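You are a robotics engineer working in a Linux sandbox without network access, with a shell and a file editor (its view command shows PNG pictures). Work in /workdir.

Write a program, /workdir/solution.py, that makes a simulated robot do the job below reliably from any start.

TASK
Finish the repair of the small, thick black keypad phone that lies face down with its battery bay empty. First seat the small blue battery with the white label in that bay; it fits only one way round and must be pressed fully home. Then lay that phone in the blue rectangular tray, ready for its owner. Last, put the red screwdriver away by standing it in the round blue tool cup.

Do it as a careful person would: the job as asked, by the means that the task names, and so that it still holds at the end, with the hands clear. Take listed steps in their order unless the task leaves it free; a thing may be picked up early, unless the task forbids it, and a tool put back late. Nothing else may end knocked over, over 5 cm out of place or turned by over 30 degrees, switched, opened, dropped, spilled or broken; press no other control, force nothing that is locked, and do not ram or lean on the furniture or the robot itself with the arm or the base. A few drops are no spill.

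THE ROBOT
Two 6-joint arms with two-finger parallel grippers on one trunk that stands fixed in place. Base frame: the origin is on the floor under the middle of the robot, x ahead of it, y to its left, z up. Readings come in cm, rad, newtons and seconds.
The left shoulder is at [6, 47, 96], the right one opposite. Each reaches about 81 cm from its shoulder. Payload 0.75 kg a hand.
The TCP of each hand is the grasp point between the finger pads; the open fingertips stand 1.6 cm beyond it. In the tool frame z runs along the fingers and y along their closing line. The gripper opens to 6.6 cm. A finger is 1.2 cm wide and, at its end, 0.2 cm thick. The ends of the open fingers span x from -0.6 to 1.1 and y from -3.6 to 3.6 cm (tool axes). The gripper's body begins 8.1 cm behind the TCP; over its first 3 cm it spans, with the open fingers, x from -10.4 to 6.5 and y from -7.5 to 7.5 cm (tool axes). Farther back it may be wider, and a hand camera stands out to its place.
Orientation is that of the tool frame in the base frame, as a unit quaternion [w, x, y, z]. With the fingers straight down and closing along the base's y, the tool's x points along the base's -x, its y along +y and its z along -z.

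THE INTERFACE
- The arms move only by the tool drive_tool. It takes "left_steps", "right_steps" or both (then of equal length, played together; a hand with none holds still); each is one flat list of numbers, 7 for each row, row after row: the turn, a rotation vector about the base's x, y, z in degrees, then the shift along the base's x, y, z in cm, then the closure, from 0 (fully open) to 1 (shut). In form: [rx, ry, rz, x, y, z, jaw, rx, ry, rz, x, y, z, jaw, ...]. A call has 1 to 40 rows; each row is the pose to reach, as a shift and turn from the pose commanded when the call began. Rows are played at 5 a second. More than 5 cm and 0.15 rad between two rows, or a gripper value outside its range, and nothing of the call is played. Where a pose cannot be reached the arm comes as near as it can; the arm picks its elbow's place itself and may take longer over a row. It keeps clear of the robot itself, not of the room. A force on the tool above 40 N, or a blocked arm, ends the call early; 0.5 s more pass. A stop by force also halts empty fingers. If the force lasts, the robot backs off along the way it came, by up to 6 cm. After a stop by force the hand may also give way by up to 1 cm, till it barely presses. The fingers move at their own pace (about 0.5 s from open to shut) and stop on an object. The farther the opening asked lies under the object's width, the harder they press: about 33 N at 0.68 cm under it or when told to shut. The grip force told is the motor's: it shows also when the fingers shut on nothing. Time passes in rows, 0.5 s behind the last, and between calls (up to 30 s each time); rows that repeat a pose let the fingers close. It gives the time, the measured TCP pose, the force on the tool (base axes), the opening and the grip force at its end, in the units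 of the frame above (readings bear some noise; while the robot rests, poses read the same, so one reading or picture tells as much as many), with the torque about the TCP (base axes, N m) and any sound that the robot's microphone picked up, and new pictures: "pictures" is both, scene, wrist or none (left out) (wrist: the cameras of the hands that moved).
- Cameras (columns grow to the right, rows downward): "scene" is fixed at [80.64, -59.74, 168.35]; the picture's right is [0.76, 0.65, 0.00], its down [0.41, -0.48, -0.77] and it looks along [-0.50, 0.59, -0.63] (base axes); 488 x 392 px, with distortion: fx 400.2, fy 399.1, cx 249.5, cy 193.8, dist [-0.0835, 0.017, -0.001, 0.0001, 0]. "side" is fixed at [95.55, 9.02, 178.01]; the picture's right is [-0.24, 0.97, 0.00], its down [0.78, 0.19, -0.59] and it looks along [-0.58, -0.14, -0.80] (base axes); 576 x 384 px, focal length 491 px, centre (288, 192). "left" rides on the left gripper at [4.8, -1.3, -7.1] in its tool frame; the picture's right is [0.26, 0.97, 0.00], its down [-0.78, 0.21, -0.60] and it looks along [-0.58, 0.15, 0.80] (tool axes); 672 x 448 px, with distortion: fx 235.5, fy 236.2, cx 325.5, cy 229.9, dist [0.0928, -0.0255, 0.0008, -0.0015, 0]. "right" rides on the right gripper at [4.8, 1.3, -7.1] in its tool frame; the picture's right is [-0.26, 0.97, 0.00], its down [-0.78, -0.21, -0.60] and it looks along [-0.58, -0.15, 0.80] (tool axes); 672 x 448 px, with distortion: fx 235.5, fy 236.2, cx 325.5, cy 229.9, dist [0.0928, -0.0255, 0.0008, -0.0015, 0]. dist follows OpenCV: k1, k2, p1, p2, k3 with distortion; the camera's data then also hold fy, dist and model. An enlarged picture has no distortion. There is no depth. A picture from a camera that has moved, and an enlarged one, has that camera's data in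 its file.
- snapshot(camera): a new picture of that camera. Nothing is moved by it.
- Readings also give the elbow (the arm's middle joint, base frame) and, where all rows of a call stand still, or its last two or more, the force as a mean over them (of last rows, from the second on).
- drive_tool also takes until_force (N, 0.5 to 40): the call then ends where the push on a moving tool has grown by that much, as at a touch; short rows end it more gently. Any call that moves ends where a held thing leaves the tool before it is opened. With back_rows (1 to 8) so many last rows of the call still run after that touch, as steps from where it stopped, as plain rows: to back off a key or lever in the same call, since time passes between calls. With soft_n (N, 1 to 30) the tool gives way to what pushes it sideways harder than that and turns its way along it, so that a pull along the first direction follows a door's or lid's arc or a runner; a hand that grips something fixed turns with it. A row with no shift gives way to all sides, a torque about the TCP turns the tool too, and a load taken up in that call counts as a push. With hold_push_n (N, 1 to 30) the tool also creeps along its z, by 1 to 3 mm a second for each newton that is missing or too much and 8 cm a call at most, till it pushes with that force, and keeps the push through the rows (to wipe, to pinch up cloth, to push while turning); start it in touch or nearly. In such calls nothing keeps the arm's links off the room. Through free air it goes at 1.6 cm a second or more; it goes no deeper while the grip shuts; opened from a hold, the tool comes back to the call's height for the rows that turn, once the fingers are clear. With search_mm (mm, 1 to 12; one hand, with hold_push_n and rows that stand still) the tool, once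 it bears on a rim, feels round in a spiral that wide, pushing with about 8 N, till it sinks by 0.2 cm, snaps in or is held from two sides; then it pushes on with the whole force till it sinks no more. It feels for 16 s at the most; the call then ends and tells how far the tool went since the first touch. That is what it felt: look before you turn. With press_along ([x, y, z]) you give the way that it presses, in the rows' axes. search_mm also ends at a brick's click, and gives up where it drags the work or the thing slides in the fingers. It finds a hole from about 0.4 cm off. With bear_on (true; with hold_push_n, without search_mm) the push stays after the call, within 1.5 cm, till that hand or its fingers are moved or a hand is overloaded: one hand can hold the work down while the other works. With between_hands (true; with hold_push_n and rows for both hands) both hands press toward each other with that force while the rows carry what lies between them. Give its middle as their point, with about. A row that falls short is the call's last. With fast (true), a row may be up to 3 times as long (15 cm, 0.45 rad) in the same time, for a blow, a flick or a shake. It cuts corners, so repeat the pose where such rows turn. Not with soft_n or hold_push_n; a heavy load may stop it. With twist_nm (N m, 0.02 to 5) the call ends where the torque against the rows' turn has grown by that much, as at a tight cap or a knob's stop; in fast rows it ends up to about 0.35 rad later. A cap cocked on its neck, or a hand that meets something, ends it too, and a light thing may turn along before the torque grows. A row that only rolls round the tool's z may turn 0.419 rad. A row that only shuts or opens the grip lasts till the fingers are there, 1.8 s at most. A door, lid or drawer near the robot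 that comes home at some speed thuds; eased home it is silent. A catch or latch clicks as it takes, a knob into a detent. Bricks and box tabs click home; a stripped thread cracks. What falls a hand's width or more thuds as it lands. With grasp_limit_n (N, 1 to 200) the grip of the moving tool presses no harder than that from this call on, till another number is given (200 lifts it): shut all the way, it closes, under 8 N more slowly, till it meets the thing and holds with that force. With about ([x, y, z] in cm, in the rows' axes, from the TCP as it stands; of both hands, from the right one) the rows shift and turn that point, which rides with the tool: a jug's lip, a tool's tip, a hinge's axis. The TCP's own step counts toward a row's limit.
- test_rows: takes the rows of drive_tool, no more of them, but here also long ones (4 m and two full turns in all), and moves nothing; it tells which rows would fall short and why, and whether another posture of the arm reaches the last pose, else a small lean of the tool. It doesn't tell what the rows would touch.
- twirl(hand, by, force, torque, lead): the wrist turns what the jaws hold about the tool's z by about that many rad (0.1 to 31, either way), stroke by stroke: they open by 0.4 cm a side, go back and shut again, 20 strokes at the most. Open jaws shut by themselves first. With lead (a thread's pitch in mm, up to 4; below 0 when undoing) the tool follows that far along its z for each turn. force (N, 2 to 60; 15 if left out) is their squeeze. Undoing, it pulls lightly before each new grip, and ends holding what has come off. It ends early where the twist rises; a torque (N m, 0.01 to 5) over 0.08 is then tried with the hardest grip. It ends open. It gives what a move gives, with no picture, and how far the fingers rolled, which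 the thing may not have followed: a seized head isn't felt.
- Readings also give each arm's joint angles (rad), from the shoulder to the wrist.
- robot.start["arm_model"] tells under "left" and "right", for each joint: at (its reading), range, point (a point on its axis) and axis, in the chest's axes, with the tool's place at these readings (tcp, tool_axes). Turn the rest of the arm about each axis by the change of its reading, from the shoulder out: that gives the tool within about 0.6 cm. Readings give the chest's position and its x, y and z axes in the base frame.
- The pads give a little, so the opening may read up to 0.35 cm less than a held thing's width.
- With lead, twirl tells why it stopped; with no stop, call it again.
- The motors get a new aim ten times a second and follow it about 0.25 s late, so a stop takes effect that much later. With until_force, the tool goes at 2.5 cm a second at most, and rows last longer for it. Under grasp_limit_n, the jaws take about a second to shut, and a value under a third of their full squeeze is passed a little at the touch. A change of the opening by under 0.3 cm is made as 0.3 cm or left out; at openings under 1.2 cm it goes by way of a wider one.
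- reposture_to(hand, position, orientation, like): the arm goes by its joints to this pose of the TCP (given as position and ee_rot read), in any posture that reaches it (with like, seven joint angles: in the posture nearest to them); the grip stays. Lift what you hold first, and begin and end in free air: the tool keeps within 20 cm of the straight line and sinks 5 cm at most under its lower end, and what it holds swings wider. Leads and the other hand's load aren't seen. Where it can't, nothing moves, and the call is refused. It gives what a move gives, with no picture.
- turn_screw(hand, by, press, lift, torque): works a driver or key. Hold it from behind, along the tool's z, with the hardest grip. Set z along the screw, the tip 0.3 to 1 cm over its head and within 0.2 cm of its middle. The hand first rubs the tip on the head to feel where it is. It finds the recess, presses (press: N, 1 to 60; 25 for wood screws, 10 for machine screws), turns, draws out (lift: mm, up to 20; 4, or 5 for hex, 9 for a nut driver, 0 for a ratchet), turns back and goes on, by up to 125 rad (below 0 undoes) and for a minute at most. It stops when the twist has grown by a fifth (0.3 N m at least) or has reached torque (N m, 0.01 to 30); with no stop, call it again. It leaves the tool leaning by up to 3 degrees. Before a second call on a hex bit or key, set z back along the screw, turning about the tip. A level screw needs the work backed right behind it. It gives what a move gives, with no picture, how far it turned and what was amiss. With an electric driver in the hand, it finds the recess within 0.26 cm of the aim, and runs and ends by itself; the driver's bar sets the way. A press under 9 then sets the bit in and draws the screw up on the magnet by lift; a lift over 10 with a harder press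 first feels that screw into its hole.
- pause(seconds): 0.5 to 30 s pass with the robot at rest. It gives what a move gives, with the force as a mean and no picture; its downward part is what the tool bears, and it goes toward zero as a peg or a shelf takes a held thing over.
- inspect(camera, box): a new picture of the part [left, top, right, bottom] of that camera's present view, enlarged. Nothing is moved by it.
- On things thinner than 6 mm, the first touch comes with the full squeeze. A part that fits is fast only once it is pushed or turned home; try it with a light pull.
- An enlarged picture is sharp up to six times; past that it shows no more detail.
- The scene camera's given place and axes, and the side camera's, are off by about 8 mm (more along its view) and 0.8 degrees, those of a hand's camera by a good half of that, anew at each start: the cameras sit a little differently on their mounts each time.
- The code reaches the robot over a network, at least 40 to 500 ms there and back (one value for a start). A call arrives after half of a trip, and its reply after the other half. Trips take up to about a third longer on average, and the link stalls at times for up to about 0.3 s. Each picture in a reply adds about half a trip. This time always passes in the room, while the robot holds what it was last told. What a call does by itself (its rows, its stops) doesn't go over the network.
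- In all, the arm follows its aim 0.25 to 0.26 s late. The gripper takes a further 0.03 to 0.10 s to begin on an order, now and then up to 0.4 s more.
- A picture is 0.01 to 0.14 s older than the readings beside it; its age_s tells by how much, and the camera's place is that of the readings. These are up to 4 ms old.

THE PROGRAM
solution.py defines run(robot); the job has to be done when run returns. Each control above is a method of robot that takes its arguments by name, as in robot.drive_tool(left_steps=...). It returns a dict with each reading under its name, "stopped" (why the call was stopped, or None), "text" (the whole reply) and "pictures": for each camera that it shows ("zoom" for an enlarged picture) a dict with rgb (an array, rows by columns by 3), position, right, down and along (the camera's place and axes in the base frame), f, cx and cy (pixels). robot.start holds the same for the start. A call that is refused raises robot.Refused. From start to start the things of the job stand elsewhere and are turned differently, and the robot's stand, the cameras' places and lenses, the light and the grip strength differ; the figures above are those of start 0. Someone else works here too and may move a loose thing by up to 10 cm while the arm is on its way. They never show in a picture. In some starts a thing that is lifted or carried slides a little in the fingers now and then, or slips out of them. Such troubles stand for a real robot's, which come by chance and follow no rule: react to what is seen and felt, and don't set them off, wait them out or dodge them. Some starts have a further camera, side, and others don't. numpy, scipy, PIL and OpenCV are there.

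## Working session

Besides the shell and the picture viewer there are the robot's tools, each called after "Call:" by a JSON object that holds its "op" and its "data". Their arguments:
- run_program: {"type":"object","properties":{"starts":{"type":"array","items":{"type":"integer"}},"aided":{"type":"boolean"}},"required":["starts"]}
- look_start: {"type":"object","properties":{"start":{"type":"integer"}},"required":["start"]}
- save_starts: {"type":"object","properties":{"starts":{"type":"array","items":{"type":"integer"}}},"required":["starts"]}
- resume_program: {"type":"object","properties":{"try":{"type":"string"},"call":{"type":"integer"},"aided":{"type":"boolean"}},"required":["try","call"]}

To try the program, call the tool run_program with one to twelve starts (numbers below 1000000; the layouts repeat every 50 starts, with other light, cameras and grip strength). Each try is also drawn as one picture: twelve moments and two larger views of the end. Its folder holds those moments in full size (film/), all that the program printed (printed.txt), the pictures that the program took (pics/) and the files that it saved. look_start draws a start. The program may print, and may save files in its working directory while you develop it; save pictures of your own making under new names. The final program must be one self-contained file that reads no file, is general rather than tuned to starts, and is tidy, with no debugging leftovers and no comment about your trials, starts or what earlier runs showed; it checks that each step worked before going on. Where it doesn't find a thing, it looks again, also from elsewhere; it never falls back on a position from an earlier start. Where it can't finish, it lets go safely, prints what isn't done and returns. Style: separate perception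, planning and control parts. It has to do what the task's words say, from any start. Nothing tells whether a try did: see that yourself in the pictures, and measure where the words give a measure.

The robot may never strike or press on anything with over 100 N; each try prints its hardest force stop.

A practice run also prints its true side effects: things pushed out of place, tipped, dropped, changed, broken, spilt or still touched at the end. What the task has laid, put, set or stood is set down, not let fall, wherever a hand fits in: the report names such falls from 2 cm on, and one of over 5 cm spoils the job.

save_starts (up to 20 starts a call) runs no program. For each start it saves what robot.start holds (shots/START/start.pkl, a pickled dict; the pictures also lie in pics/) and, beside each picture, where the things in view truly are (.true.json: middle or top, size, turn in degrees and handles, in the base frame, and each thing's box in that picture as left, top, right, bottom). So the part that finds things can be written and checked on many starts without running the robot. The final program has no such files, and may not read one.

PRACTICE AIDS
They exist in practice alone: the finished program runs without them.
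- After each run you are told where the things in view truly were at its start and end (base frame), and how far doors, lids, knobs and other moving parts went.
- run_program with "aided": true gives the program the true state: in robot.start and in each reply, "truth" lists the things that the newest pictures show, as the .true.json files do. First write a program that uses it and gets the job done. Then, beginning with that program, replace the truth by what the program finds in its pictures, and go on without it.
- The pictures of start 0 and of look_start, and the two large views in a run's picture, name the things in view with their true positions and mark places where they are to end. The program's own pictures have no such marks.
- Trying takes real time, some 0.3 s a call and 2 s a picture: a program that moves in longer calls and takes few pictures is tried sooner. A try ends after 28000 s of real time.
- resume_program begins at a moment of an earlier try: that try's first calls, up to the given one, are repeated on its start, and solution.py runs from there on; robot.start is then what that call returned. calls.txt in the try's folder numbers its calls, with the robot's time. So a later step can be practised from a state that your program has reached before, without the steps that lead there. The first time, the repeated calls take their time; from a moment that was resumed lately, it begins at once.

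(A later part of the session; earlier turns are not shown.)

```bash
cd /workdir; cat src/p4_control.py src/p5_job.py
```

```text
# ---------------------------------------------------------------- control: the arms

class Setback(Exception):
    """Something went wrong that a fresh attempt may put right."""


class Arm:
    """One arm with its gripper and camera.

    The readings are off by a lean and an offset that change slowly with the posture. They are
    measured against things that lie flat, and `pose` and all targets are free of them.
    """
    play = np.array([2.5, 19, 5, 1, 2, 2]) * 1e-3

    def __init__(self, robot, side):
        self.robot, self.side = robot, side
        self.kinematics = Kinematics(robot.start, side)
        self.lean, self.offset, self.mount = np.eye(3), np.zeros(3), np.eye(4)
        self.hand, self.jaw = Hand(), 0.0
        self.note(robot.start)
        self.first_picture, self.first_reading = robot.start["pictures"][side], self.reading

    def note(self, reply):
        w, x, y, z = reply[self.side + "_ee_rot"]
        self.reading = pose_of(Rotation.from_quat([x, y, z, w]).as_matrix(), reply[self.side + "_position"])
        self.hand.opening = float(reply[self.side + "_opening"])

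    @property
    def pose(self):
        return pose_of(self.lean @ self.reading[:3, :3], self.reading[:3, 3] + self.offset)

    def as_read(self, pose):
        return pose_of(self.lean.T @ pose[:3, :3], pose[:3, 3] - self.offset)

    def strain(self, poses, slack=1.0):
        return self.kinematics.strain(poses, slack)

    def level(self, seen, height, yaw=None):
        """Correct the readings so that a thing seen at this pose lies flat at this height, and at this yaw if given.

        Gives the thing's pose as it is then seen.
        """
        rotation = rotation_by(unit(np.cross(seen[:3, 2], (0, 0, 1))) * tilt_of(seen))
        if yaw is not None:
            rotation = rotation_by((0, 0, yaw - yaw_of(rotation @ seen[:3, :3]))) @ rotation
        tool = self.pose[:3, 3]
        position = tool + rotation @ (seen[:3, 3] - tool)
        self.lean = rotation @ self.lean
        self.offset[2] += height - position[2]
        return pose_of(rotation @ seen[:3, :3], (*position[:2], height))

    def drive(self, readings, **options):
        """Play a row for each of these poses, given as they would be read."""
        base, reply = self.reading, None
        for first in range(0, len(readings), 40):
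            chunk = readings[first:first + 40]
            rows = [[*np.degrees(rotation_vector(pose @ inverse(base))), *(pose - base)[:3, 3], self.jaw] for pose in chunk]
            reply = self.robot.drive_tool(**{self.side + "_steps": np.ravel(rows).tolist()}, **options)
            self.note(reply)
            base = chunk[-1]
            if reply["stopped"]:
                break
        return reply

    def rows(self, corners, stride):
        """Poses that lead through the corners, each joint pushed through its play and let off at the end."""
        joints, points = self.kinematics.joints(self.reading), []
        for corner in corners:
            target = self.kinematics.joints(self.as_read(corner))
            target[2] = max(target[2], 0.3)
            change = target - joints
            span = max(np.abs(change[:3]) @ (60, 60, 45) + np.abs(change[3:5]).sum() * 20, np.abs(change[5]) * 28)
            if span < 0.02:
                continue
            push = np.clip(change / 0.002, -1, 1) * self.play
            points += [point + push for point in [joints, *between(joints, target, int(span / stride) + 1), target]]
            joints = target
        poses = [self.reading]
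        for pose in map(self.kinematics.forward, points + [joints]):
            distance, angle = gap(poses[-1], pose)
            count = int(max(distance / 4.8, angle / 0.145)) + 1
            poses += [blend(poses[-1], pose, (step + 1) / count) for step in range(count)]
        return poses[1:]

    def move(self, *corners, stride=4.0):
        reply = self.drive(self.rows(corners, stride))
        if self.hand.load and self.hand.opening < 0.5 * HANDLING[self.hand.load].width:
            raise Setback(f"the {self.hand.load.name} slipped out of the fingers")
        if reply["stopped"]:
            raise Setback(f"the {self.side} arm was stopped: {reply['stopped']}")

    def slide(self, target, stride=1.5):
        """Move along a straight line."""
        count = int(gap(self.pose, target)[0] / 5) + 1
        self.move(*(blend(self.pose, target, (step + 1) / count) for step in range(count)), stride=stride)

    def settle(self, target, tolerance=0.1):
        """Move straight to a near target, and correct until the reading is within the tolerance."""
        for _ in range(4):
            distance, angle = gap(self.pose, target)
            if distance + 4 * angle < tolerance:
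                break
            self.slide(target)

    def travel(self, target, things):
        corners = route(self.kinematics, self.pose, target, self.hand, things)
        if corners is None:
            raise Setback(f"the {self.side} hand has no clear way")
        self.move(*corners, stride=3.0 if self.hand.load else 4.0)

    def set_opening(self, opening):
        self.jaw = float(np.clip(1 - opening / FULL_OPENING, 0, 1))
        self.drive([self.reading] * 2)

    def press(self, force):
        """Press straight down for some seconds; tells whether a snap was heard."""
        reply = self.drive([self.reading] * 15, hold_push_n=force, press_along=[0, 0, -1])
        return any(sound in reply["text"].partition("heard:")[2] for sound in ("snap", "click"))

    def eye(self):
        """The hand's camera in the tool frame, with the fingers and the load marked as hidden."""
        view = View(self.first_picture, self.mount @ inverse(self.first_reading))
        for hull in self.hand.hulls():
            view.hide(hull)
        return view

    def calibrate(self):
        """Find how the camera sits on its mount, from the open fingers before two backgrounds."""
        first = View(self.first_picture, inverse(self.first_reading))
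        sighting = find_fingers([first, View(zoom(self.robot, self.side, first, FINGERS.corners, 1.0), inverse(self.reading))])
        self.mount = inverse(sighting.pose)
        return sighting.support > 0.5

    def view(self, points=None, margin=0.0):
        """A new picture with the fingers marked as hidden, enlarged around some points if these are given."""
        if points is None:
            picture = self.robot.snapshot(camera=self.side)["pictures"][self.side]
        else:
            picture = zoom(self.robot, self.side, self.eye(), apply(inverse(self.pose), points), margin)
        view = View(picture, self.pose @ self.mount @ inverse(self.reading))
        for hull in finger_hulls(self.hand.opening):
            view.hide(apply(self.pose, hull))
        return view


def zoom(robot, camera, view, points, margin):
    """An enlarged picture of what a camera's view shows of some points and a margin around them."""
    pixels, pad = view.project(points), margin * view.scale(points)
    low = np.clip(pixels.min(0) - pad, 0, view.size - 60)
    high = np.clip(pixels.max(0) + pad, low + 60, view.size)
    return robot.inspect(camera=camera, box=[int(value) for value in (*low, *high)])["pictures"]["zoom"]


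# ---------------------------------------------------------------- control: looking

class FixedCamera:
    """A camera in the room. Its error is measured against the hands' cameras."""

    def __init__(self, robot, name):
        self.robot, self.name = robot, name
        self.error = np.zeros(3)

    def view(self, points=None, margin=0.0):
        correction = shift(*-self.error)
        if points is None:
            return View(self.robot.snapshot(camera=self.name)["pictures"][self.name], correction)
        whole = View(self.robot.start["pictures"][self.name], correction)
        return View(zoom(self.robot, self.name, whole, points, margin), correction)


class Lookout:
    """Keeps the things' poses as the cameras show them."""
    area = (22, 72, -44, 44)
    tiles = ((24, 64, -38, 2), (24, 64, -18, 22), (24, 64, 2, 42))

    def __init__(self, robot):
        self.cameras = [FixedCamera(robot, name) for name in ("side", "scene") if name in robot.start["pictures"]]
        self.things = {}
        self.seen_by = {}
        self.ground = []

    def put(self, shape, pose, camera=None):
        """Note a thing's pose, and the fixed camera that it stems from."""
        self.things[shape] = shift(*pose[:3, 3]) if shape is CUP else pose
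        self.seen_by.pop(shape, None)
        if camera:
            self.seen_by[shape] = (camera, pose[:3, 3].copy())
            self.things[shape] = laid_flat(shape, self.things[shape])
        if shape is not CUP:
            self.ground.extend(apply(pose, shape.corners)[:, :2])

    def find(self, shapes):
        """Search the fixed cameras' pictures, first whole and then in parts; gives the shapes not found."""
        missing = list(shapes)
        for area, camera in itertools.product((self.area, *self.tiles), self.cameras):
            if missing:
                view = camera.view(None if area is self.area else box(area[:2], area[2:], [COUNTER_Z]))
                missing = [shape for shape in missing if not self.verify(camera, shape, search(shape, view, area))]
        return missing

    def verify(self, camera, shape, candidates):
        """Note the first of some likely sightings that an enlarged picture bears out."""
        for candidate in candidates[:2]:
            if candidate.support > 0.65 * shape.least_support:
                view = camera.view(apply(candidate.pose, shape.corners), 3.0)
                sighting = recognise(shape, view, candidate.pose, 2.0)
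                if sighting:
                    self.put(shape, sighting.pose, camera)
                    return True
        return False

    def watch(self, shapes):
        """Check with a fixed camera whether tall things still stand where they did; gives those that have moved."""
        moved, unseen = [], list(shapes)
        for camera in self.cameras:
            view = camera.view() if unseen else None
            for shape in list(unseen):
                sightings = [sighting for sighting in search(shape, view, around(self.things[shape], 13)) if convincing(shape, sighting)]
                if sightings:
                    unseen.remove(shape)
                    if apart(sightings[0].pose, self.things[shape]) > 2.5 and self.verify(camera, shape, sightings):
                        moved.append(shape)
        return moved

    def look(self, arm, shape, doubt):
        """Sight a thing with a hand's camera, and with it the hand's load; tells whether it was seen."""
        guess, load = self.things[shape], arm.hand.load
        points = apply(guess, shape.corners)
        if load and doubt < 1:
            points = np.vstack([points, apply(arm.pose @ arm.hand.grip, load.corners)])
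        view = arm.view(points, doubt + 0.4)
        if load and doubt < 1:
            self.measure_grip(arm, view)
        sighting = recognise(shape, self.covered(view, arm, shape), guess, doubt)
        if sighting:
            self.accept(arm, shape, sighting.pose)
        return sighting is not None

    def look_around(self, arm, shape, area):
        """Search all of a hand camera's picture for a thing, also on top of other things."""
        view = self.covered(arm.view(), arm, shape)
        for lift in (0.0, 1.4):
            for candidate in search(shape, view, area, lift)[:2]:
                if candidate.support > 0.65 * shape.least_support:
                    close = self.covered(arm.view(apply(candidate.pose, shape.corners), 1.5), arm, shape)
                    sighting = recognise(shape, close, candidate.pose, 2.0)
                    if sighting:
                        self.put(shape, sighting.pose)
                        return True
        return False

    def look_in_bay(self, arm):
        """Sight the phone and the battery on it in one picture; gives the battery's pose against its seat, or None."""
        view = arm.view(apply(self.things[PHONE], PHONE.corners), 1.5)
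        both = recognise(LOADED_PHONE, view, self.things[PHONE], 1.0)
        phone = recognise(PHONE_BACK, view, both.pose if both else self.things[PHONE], 0.3)
        battery = phone and recognise(BATTERY, view, phone.pose @ PHONE.seat, 1.0)
        if not battery:
            return None
        relative = inverse(phone.pose) @ battery.pose
        self.accept(arm, PHONE, phone.pose)
        self.put(BATTERY, self.things[PHONE] @ relative)
        return inverse(PHONE.seat) @ relative

    def covered(self, view, arm, shape):
        """The view with what the hand's load covers marked as hidden, and a battery that lies on the phone."""
        if arm.hand.load:
            view.hide(apply(arm.pose @ arm.hand.grip, arm.hand.load.corners))
        if shape is PHONE and BATTERY in self.things:
            view.hide(apply(self.things[BATTERY], BATTERY.corners))
        return view

    def measure_grip(self, arm, view=None):
        """Measure how the load lies in the hand; tells whether it was seen."""
        load, expected = arm.hand.load, arm.pose @ arm.hand.grip
        sighting = recognise_held(load, view or arm.view(apply(expected, load.corners), 1.0), expected)
        if sighting:
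            arm.hand.grip = inverse(arm.pose) @ sighting.pose
        return sighting is not None

    def accept(self, arm, shape, seen):
        """Note a hand camera's sighting, and learn from it the errors of the arm and of the fixed camera."""
        known, height = self.things[shape], COUNTER_Z + shape.rest_height
        unmoved = apart(seen, known) < 3.5 and (shape is CUP or abs(turned(seen, known)) < 0.17)
        if abs(seen[2, 3] - height) < 1.0 and tilt_of(seen) < 0.13:
            seen = arm.level(seen, height, yaw_of(known) if unmoved and shape is not CUP else None)
        camera, position = self.seen_by.get(shape, (None, None))
        self.put(shape, seen)
        if camera and unmoved:
            error = position - seen[:3, 3]
            camera.error += error
            for other, (source, position) in list(self.seen_by.items()):
                if source is camera:
                    self.put(other, pose_of(self.things[other][:3, :3], position - error), camera)


# ---------------------------------------------------------------- control: handling things

class Worker:
    """Finds, picks up and sets down things with the two arms."""

    def __init__(self, robot):
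        self.arms = [Arm(robot, side) for side in ("left", "right")]
        self.lookout = Lookout(robot)
        self.things = self.lookout.things

    def holder(self, shape):
        return next((arm for arm in self.arms if arm.hand.load is shape), None)

    def obstacles(self, arm):
        return without(self.things, arm.hand.load)

    def park(self, arm):
        """Take an empty hand up and aside, out of the cameras' and the other arm's way."""
        target = shift(25, 0.87 * arm.kinematics.shoulder[1], COUNTER_Z + 23) @ turn("y", np.pi)
        if not arm.hand.load and gap(arm.pose, target)[0] > 4:
            arm.travel(target, self.obstacles(arm))

    def engage(self, arm):
        for other in self.arms:
            if other is not arm:
                self.park(other)

    def get_ready(self):
        for arm in self.arms:
            self.park(arm)
            for sideways in (0, 6, -6):
                arm.settle(shift(y=sideways) @ arm.pose, 2.0)
                if arm.calibrate():
                    break

    def find(self, shapes):
        """Find things anywhere: with the fixed cameras, again with the hands aside, then with the hands' cameras."""
        missing = self.lookout.find(shapes)
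        if missing:
            for arm in self.arms:
                self.park(arm)
            missing = self.lookout.find(missing)
        for arm in self.arms:
            for x, y in ((32, 0.6), (32, 0.2), (42, 0.3), (44, 0.65)):
                if missing and not any(other.hand.load for other in self.arms):
                    self.engage(arm)
                    arm.set_opening(FULL_OPENING)
                    arm.travel(shift(x, y * arm.kinematics.shoulder[1], COUNTER_Z + 20) @ turn("y", np.pi - 0.2), self.things)
                    missing = [shape for shape in missing if not self.lookout.look_around(arm, shape, self.lookout.area)]
        if missing:
            raise Setback("cannot find the " + " and the ".join(shape.name for shape in missing))

    def examine(self, arm, shape, work, doubt, lowest):
        """Look at a thing from near a tool pose given in its frame. A thing that has gone is found again."""
        before = self.things[shape]
        pose = viewpoint(arm, shape, before, before @ work, self.obstacles(arm), doubt, lowest)
        if pose is None:
            raise Setback(f"no place from which to see the {shape.name}")
        arm.travel(pose, self.obstacles(arm))
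        self.sight(arm, shape, doubt)

    def sight(self, arm, shape, doubt):
        before = self.things[shape]
        if not self.lookout.look(arm, shape, doubt):
            if not self.lookout.look_around(arm, shape, around(before, 13)):
                self.rise(arm, 3.0)
                self.find([shape])
            raise Setback(f"the {shape.name} was not where it was expected")
        if apart(self.things[shape], before) > 3.5 or shape is not CUP and abs(turned(self.things[shape], before)) > 0.25:
            raise Setback(f"the {shape.name} has moved")

    def rise(self, arm, height):
        arm.slide(shift(z=height) @ arm.pose)

    def watch_tall_things(self):
        moved = self.lookout.watch([shape for shape in (CUP, TRAY) if shape in self.things])
        if moved:
            raise Setback(f"the {moved[0].name} has moved")

    def pick_up(self, shape, destination):
        """Grip a thing in a way that also reaches the destination, and lift it."""
        handling, plan = HANDLING[shape], self.plan(shape, destination)
        arm, over = plan.arm, np.ptp(shape.corners[:, 2]) + 0.4
        self.engage(arm)
        arm.set_opening(FULL_OPENING)
        self.examine(arm, shape, plan.hold, 2.0, over + 2.5)
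        self.watch_tall_things()
        hold = self.plan(shape, destination, [arm], plan).hold
        arm.set_opening(max(handling.opening, 4.5))
        self.examine(arm, shape, hold, 0.4, over)
        arm.set_opening(handling.opening)
        arm.settle(shift(z=over) @ self.things[shape] @ hold, 0.25)
        arm.settle(self.things[shape] @ hold)
        if shape is not SCREWDRIVER:
            self.sight(arm, shape, 0.3)
            arm.settle(self.things[shape] @ hold, 0.13)
        arm.set_opening(0.0)
        if abs(arm.hand.opening - handling.width + 0.1) > 0.45:
            raise Setback(f"the grip missed the {shape.name}")
        arm.hand.load, arm.hand.grip = shape, inverse(arm.pose) @ self.things[shape]
        self.rise(arm, 2.0)
        self.lookout.measure_grip(arm)

    def plan(self, shape, destination, arms=None, first=None):
        plan = plan_transfer(arms or self.arms, shape, destination, self.things, first)
        if plan is None:
            raise Setback(f"no grip brings the {shape.name} there")
        return plan

    def let_go(self, arm, spare):
        """Open the fingers by so much, and note where the load is."""
        load, pose = arm.hand.load, arm.pose @ arm.hand.grip
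        arm.hand.load = None
        arm.set_opening(HANDLING[load].width + spare)
        self.lookout.put(load, pose)

    def put_on_counter(self, arm, spot):
        shape = arm.hand.load
        arm.travel(shift(z=2.0) @ spot @ inverse(arm.hand.grip), self.obstacles(arm))
        self.lookout.measure_grip(arm)
        arm.settle(shift(z=0.6) @ spot @ inverse(arm.hand.grip), 0.3)
        arm.settle(shift(z=0.05) @ spot @ inverse(arm.hand.grip), 0.2)
        self.let_go(arm, 1.4)
        self.lookout.put(shape, laid_flat(shape, self.things[shape]))
        self.rise(arm, 3.0)

    def move_within_reach(self, shape):
        """Bring a thing to a better spot first, if what is to be done with it is hard or impossible where it lies."""
        direct = onward_cost(self.arms, shape, self.things)
        if direct > 4.0:
            spot, cost = plan_detour(self.arms, shape, self.things, self.lookout.ground)
            if cost + 1.0 < direct:
                self.pick_up(shape, on_counter(spot))
                self.put_on_counter(self.holder(shape), spot)

    def take(self, shape, destination):
        """The arm that holds a thing so that it reaches the destination; the thing is picked up or gripped anew if need be."""
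        arm = self.holder(shape)
        if arm and plan_transfer([arm], shape, destination, self.things) is None:
            self.put_down(arm)
        if not self.holder(shape):
            if shape is not BATTERY:
                self.move_within_reach(shape)
            self.pick_up(shape, destination)
        return self.holder(shape)

    def put_down(self, arm):
        """Lay a hand's load on the nearest free spot."""
        spot = nearest_spot(arm, self.things, self.lookout.ground)
        if spot is None:
            raise Setback(f"no free spot for the {arm.hand.load.name}")
        self.put_on_counter(arm, spot)

    def recover(self):
        """After a setback: note what has slipped out of a hand, and take empty hands off the things."""
        for arm in self.arms:
            load = arm.hand.load
            if load and arm.hand.opening < 0.5 * HANDLING[load].width:
                self.lookout.put(load, laid_flat(load, arm.pose @ arm.hand.grip))
                arm.hand.load = None
            elif not load and arm.jaw == 1.0:
                arm.set_opening(min(arm.hand.opening + 1.0, FULL_OPENING))
            if height_of(arm.pose, arm.hand) < 2.0:
                self.rise(arm, 3.0)


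# ---------------------------------------------------------------- the job

class Repair:
    """The three steps. Each starts from whatever state it finds and returns only once its result has been seen."""

    def __init__(self, robot):
        self.worker = Worker(robot)
        self.lookout, self.things = self.worker.lookout, self.worker.things

    def survey(self):
        self.worker.get_ready()
        self.worker.find([shape for shape in (BATTERY, PHONE, TRAY, CUP, SCREWDRIVER) if shape not in self.things])

    def seat_battery(self):
        worker = self.worker
        if worker.holder(PHONE):
            worker.put_down(worker.holder(PHONE))
        if worker.holder(BATTERY) or not in_bay(inverse(self.things[PHONE] @ PHONE.seat) @ self.things[BATTERY]):
            if worker.holder(BATTERY) and plan_transfer(worker.arms, BATTERY, IN_BAY, self.things) is None:
                worker.put_down(worker.holder(BATTERY))
            if not worker.holder(BATTERY):
                worker.move_within_reach(PHONE)
            self.lay_in_bay(worker.take(BATTERY, IN_BAY))
        self.press_home()
        self.lookout.put(LOADED_PHONE, self.things.pop(PHONE))
        del self.things[BATTERY]

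    def lay_in_bay(self, arm):
        worker = self.worker

        def over_bay(rise):
            """The tool's pose with the battery over its seat and the fingertips so far over the rim."""
            tool = self.things[PHONE] @ PHONE.seat @ inverse(arm.hand.grip)
            return shift(z=PHONE.rim + rise - height_of(tool, Hand(arm.hand.opening))) @ tool

        worker.examine(arm, PHONE, PHONE.seat @ inverse(arm.hand.grip), 2.0, 3.0)
        worker.plan(BATTERY, IN_BAY)
        worker.examine(arm, PHONE, PHONE.seat @ inverse(arm.hand.grip), 0.4, 1.5)
        arm.settle(over_bay(0.7), 0.2)
        for rise in (0.5, 0.12, 0.12, 0.12):
            arm.settle(over_bay(rise))
            worker.sight(arm, PHONE, 0.2)
            distance, angle = gap(arm.pose, over_bay(0.12))
            if distance + 3 * angle < 0.13:
                break
        if apart(arm.pose, over_bay(0.12)) > 0.2:
            raise Setback("the battery cannot be brought over the bay")
        worker.let_go(arm, 1.2)
        worker.rise(arm, 2.0)

    def press_home(self):
        """Press the battery with the fingertips, harder each time, until it is seen to be home."""
        worker = self.worker
        arm, hold = plan_press(worker.arms, self.things)
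        worker.engage(arm)
        for force in (None, 8, 16, 24, 30):
            if force:
                arm.set_opening(1.0)
                arm.settle(shift(z=0.4) @ self.things[PHONE] @ hold, 0.2)
                heard = arm.press(force)
                worker.rise(arm, 2.0)
            else:
                heard = False
            arm.set_opening(FULL_OPENING)
            pose = viewpoint(arm, PHONE_BACK, self.things[PHONE], self.things[PHONE] @ hold, self.things, 0.6, 2.0)
            arm.travel(self.things[PHONE] @ hold @ shift(z=-3) if pose is None else pose, self.things)
            offset = self.lookout.look_in_bay(arm)
            if offset is None:
                worker.find([BATTERY, PHONE])
                raise Setback("the battery is not seen in the phone")
            if not in_bay(offset):
                raise Setback("the battery lies askew")
            if force and is_home(offset, heard):
                return
        raise Setback("the battery does not go home")

    def lay_phone(self):
        worker = self.worker
        if worker.holder(LOADED_PHONE) or not in_tray(self.things):
            arm = worker.take(LOADED_PHONE, IN_TRAY)
            goal = worker.plan(LOADED_PHONE, IN_TRAY).goal
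            worker.examine(arm, TRAY, goal @ inverse(arm.hand.grip), 2.0, IN_TRAY.rise + 1.0)
            goal = worker.plan(LOADED_PHONE, IN_TRAY).goal
            worker.examine(arm, TRAY, goal @ inverse(arm.hand.grip), 0.4, IN_TRAY.rise)
            goal = self.things[TRAY] @ goal @ inverse(arm.hand.grip)
            arm.settle(shift(z=IN_TRAY.rise - 0.3) @ goal, 0.2)
            arm.settle(shift(z=2.0) @ goal, 0.3)
            arm.settle(shift(z=0.1) @ goal, 0.2)
            worker.let_go(arm, 0.5)
            worker.rise(arm, IN_TRAY.rise + 0.5)
        arm = min(worker.arms, key=lambda arm: apart(arm.pose, self.things[TRAY]))
        arm.set_opening(FULL_OPENING)
        worker.examine(arm, LOADED_PHONE, inverse(self.things[LOADED_PHONE]) @ arm.pose, 1.0, 1.0)
        worker.sight(arm, TRAY, 1.0)
        if not in_tray(self.things):
            raise Setback("the phone does not lie in the tray")

    def stand_screwdriver(self):
        worker = self.worker
        arm = worker.take(SCREWDRIVER, IN_CUP)
        goal = worker.plan(SCREWDRIVER, IN_CUP).goal
        worker.examine(arm, CUP, goal @ inverse(arm.hand.grip), 2.0, 2.0)
        self.lookout.measure_grip(arm)
        goal = self.things[CUP] @ worker.plan(SCREWDRIVER, IN_CUP).goal @ inverse(arm.hand.grip)
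        arm.travel(shift(z=IN_CUP.rise) @ goal, worker.obstacles(arm))
        arm.settle(shift(z=IN_CUP.rise) @ goal, 0.5)
        worker.watch_tall_things()
        arm.settle(shift(z=2.0) @ goal, 0.5)
        arm.settle(goal, 0.3)
        worker.let_go(arm, 3.0)
        arm.slide(shift(z=1.5) @ arm.pose @ shift(z=-6))
        arm.set_opening(FULL_OPENING)
        worker.examine(arm, CUP, inverse(self.things[CUP]) @ arm.pose, 1.0, 1.0)
        if red_in_cup(arm.view(apply(self.things[CUP], CUP.corners), 1.0), self.things[CUP]) < 0.8:
            worker.find([SCREWDRIVER])
            raise Setback("the screwdriver is not in the cup")

    def clear_hands(self):
        for arm in self.worker.arms:
            if arm.hand.load:
                self.worker.put_down(arm)
            self.worker.park(arm)


def persist(robot, worker, step, attempts):
    """Run a step, and again after each setback; gives the last setback if it never succeeds."""
    trouble = None
    for _ in range(attempts):
        try:
            if trouble:
                worker.recover()
            step()
            return None
        except (Setback, robot.Refused) as setback:
            print("setback:", setback)
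            trouble = setback
    return trouble


def run(robot):
    repair = Repair(robot)
    steps = [("finding the things", repair.survey, 2), ("seating the battery", repair.seat_battery, 10),
             ("laying the phone in the tray", repair.lay_phone, 10),
             ("standing the screwdriver in the cup", repair.stand_screwdriver, 10)]
    for index, (name, step, attempts) in enumerate(steps):
        trouble = persist(robot, repair.worker, step, attempts)
        if trouble:
            print("Not done:", ", ".join(name for name, _, _ in steps[index:]) + ";", trouble)
            break
    else:
        print("Done: the battery is home, the phone lies in the tray and the screwdriver stands in the cup.")
    if persist(robot, repair.worker, repair.clear_hands, 3):
        print("Not done: taking the hands clear.")
```

```bash
cd /workdir; cat dev/tail.py; cat dev/sv.py; cat dev/build.sh; tail -n +151 runs/014_start8/log.txt; cat runs/014_start8/printed.txt
```

```text
import pickle, time, sys, traceback
np.set_printoptions(suppress=True,precision=2,linewidth=170)
LOG=open('log.txt','w'); CLK=[0.0,0]; TRUTH={}
def log(*a): print('%3d %6.1f'%(CLK[1],CLK[0]),*a,file=LOG,flush=True)
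NAMES={'battery':'blue battery','phone':'keypad phone','phone with its battery':'keypad phone','tray':'blue parts tray','cup':'blue tool cup','screwdriver':'red screwdriver'}
def P6(p): return np.r_[p[:3,3],np.degrees(rotation_vector(p))]
def terr(shape,p):
    t=TRUTH.get(NAMES[shape.name])
    if not t: return ''
    return 'TRUE err (%.1f %.1f %.1f) foot %.1f'%(p[0,3]-t['centre'][0],p[1,3]-t['centre'][1],(np.degrees(yaw_of(p))-t['yaw']+180)%360-180,t['foot_top_z'][0])
COUNT=[0]
def keep(view,items,tag):
    COUNT[0]+=1; n='v%03d_%s'%(COUNT[0],tag)
    pickle.dump((cv2.imencode('.png',np.uint8(view.rgb))[1],{k:(v if k!='hidden' else cv2.imencode('.png',v)[1]) for k,v in view.__dict__.items() if k not in('rgb','_images')},[(type(s).__name__,p) for s,p in items],dict(TRUTH)),open(n+'.pkl','wb'))
    return n
class Spy:
    def __init__(s,robot): s.robot=robot; s.start=robot.start; s.Refused=robot.Refused; TRUTH.update({t['name']:t for t in robot.start.get('truth',[])})
    def __getattr__(s,n):
        def f(**kw):
            CLK[1]+=1
            r=getattr(s.robot,n)(**kw); CLK[0]=r.get('clock',CLK[0])
            TRUTH.update({t['name']:t for t in r.get('truth',[])})
            if r.get('stopped'): log('STOPPED',r['stopped'])
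            if 'heard:' in r['text']: log('HEARD',r['text'].partition('heard:')[2].split('\n')[0])
            for side in ('left','right'):
                f=r.get(side+'_wrist_force')
                if f is not None and side+'_steps' in kw and abs(f[2])>11: log('FORCE',side,f)
            return r
        return f
def wrap(owner,name,after):
    f=globals()[name] if owner is None else getattr(owner,name)
    def g(*a,**k):
        r=f(*a,**k); after(r,*a,**k); return r
    if owner is None: globals()[name]=g
    else: setattr(owner,name,g)
def _rec(r,shape,view,guess,doubt):
    n=keep(view,[(shape,r.pose if r else guess),(shape,guess)],type(shape).__name__[:6]+('' if r else '_FAIL'))
    log(n,'doubt',doubt,*(('sup %.2f seen %.2f'%(r.support,r.seen),'delta',P6(inverse(guess)@r.pose),terr(shape,r.pose)) if r else ()))
wrap(None,'recognise',_rec)
def _held(r,shape,view,guess):
    n=keep(view,[(shape,r.pose if r else guess),(shape,guess)],'held'+('' if r else '_FAIL'))
    log(n,*(('sup %.2f seen %.2f'%(r.support,r.seen),'delta',P6(inverse(guess)@r.pose)) if r else ()))
wrap(None,'recognise_held',_held)
wrap(None,'find_fingers',lambda r,v:log('fingers %.2f'%r.support,P6(r.pose)))
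wrap(None,'red_in_cup',lambda r,v,c:log(keep(v,[(CUP,c)],'red'),'red',r))
wrap(None,'viewpoint',lambda r,arm,shape,pose,work,*a:log('  viewpoint',shape.name,None if r is None else (r-work)[:3,3]))
wrap(None,'plan_detour',lambda r,*a:log('detour',None if r[0] is None else P6(r[0]),r[1]))
wrap(Arm,'level',lambda r,arm,*a:log('  lean',arm.side,np.degrees(Rotation.from_matrix(arm.lean).as_rotvec()),'dz %.2f'%arm.offset[2]))
wrap(Arm,'settle',lambda r,arm,t,*a:log('  settle',(arm.pose-t)[:3,3],'%.1f'%np.degrees(gap(arm.pose,t)[1]),'h %.2f'%height_of(arm.pose,arm.hand)))
wrap(Arm,'travel',lambda r,arm,t,*a:log('  travel',arm.side,t[:3,3],'err',(arm.pose-t)[:3,3],'%.1f'%np.degrees(gap(arm.pose,t)[1]),'q',arm.kinematics.joints(arm.reading)))
wrap(Arm,'set_opening',lambda r,arm,o:log('  GRIP',arm.hand.opening) if o==0 else None)
wrap(Arm,'press',lambda r,arm,f:log('PRESS',f,r))
wrap(Lookout,'look_in_bay',lambda r,*a:log('BAY',None if r is None else P6(r)))
wrap(Lookout,'watch',lambda r,*a:log('  watch',[s.name for s in r]))
wrap(Worker,'let_go',lambda r,*a:log('LET GO'))
wrap(Worker,'plan',lambda r,w,shape,*a:log('PLAN',shape.name,r.arm.side,'cost %.1f'%r.cost,'y %.1f tilt %.0f roll %.0f'%(apply(r.hold,FINGERTIP)[1],-np.degrees(np.arcsin(r.hold[2,0])),np.degrees(np.arcsin(r.hold[2,1]))),'cam %+d'%np.sign(r.hold[1,0]),'goal tilt %.0f'%np.degrees(np.arccos(-(r.goal@r.hold)[2,2]))))
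_print=print
def print(*a,**k):
    if not k: log('>>>',*a); _print('%.0f'%CLK[0],*a)
    else: _print(*a,**k)
_run=run
def run(robot):
    try: _run(Spy(robot))
    except Exception: log(traceback.format_exc()); raise
# sv.py RUNPREFIX cols scale n1 n2 ... | pattern
from lib import *
run=glob.glob('/workdir/runs/%s*'%sys.argv[1])[0]; ims=[]
for a in sys.argv[4:]:
    if '-' in a: lo,hi=map(int,a.split('-')); fs=sum([glob.glob(run+'/v%03d_*.pkl'%i) for i in range(lo,hi+1)],[])
    else: fs=sorted(glob.glob(run+('/v%03d_*.pkl'%int(a) if a.isdigit() else '/v*%s*.pkl'%a)))
    for f in fs:
        v,it=loadv(f); im=overlay(v,it[:1]); cv2.putText(im,os.path.basename(f)[:-4],(5,25),0,0.9,(255,255,0),2); ims.append(im)
mont(ims,int(sys.argv[2]),float(sys.argv[3]))
#!/bin/sh
# usage: build.sh [extra dev files]
cd /workdir; cat src/p*.py "$@" > solution.py; python -m py_compile solution.py
128  213.7 v042_held sup 0.75 seen 0.38 delta [-0.02 -0.72 -0.17 -7.63 -0.19 -1.33]
128  213.7 PLAN screwdriver left cost 2.3 y -2.0 tilt -36 roll 0 cam +1 goal tilt 54
129  220.6   travel left [ 61.02   9.06 109.27] err [ 0.22 -0.19 -0.24] 0.2 q [-0.64  0.77  0.72  0.2   0.73 -0.4 ]
129  220.6   settle [ 0.22 -0.19 -0.24] 0.2 h 10.56
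131  220.6   watch []
133  226.9   settle [0.02 0.04 0.37] 0.4 h 4.17
137  233.3   settle [0.1  0.04 0.49] 0.7 h 2.29
138  234.5 LET GO
140  240.6   viewpoint cup [-7.69  0.    1.  ]
141  243.7   travel left [ 48.79  11.13 105.09] err [ 0.21 -0.02  0.54] 0.6 q [-0.78  0.38  1.43  0.55  0.49 -0.83]
142  243.7 v043_Cup doubt 1.0 sup 0.55 seen 1.00 delta [ 0.05  0.03 -0.32 -0.42  0.34  0.4 ] TRUE err (0.5 1.2 87.4) foot 90.0
142  243.7   lean left [ 5.44 -2.44 -1.42] dz 0.42
143  243.7 v044_red red 4.5600000000000005
143  243.7 >>> Done: the battery is home, the phone lies in the tray and the screwdriver stands in the cup.
144  251.7   travel left [ 25.    40.89 113.  ] err [-0.26 -0.06  1.3 ] 1.3 q [-0.21 -0.3   1.59 -0.11  1.86 -0.27]
50 setback: the battery slipped out of the fingers
244 Done: the battery is home, the phone lies in the tray and the screwdriver stands in the cup.
```

```bash
cd /workdir/dev; python sv.py 014 3 0.6 38-44 26 28
```

```text
(no output)
```

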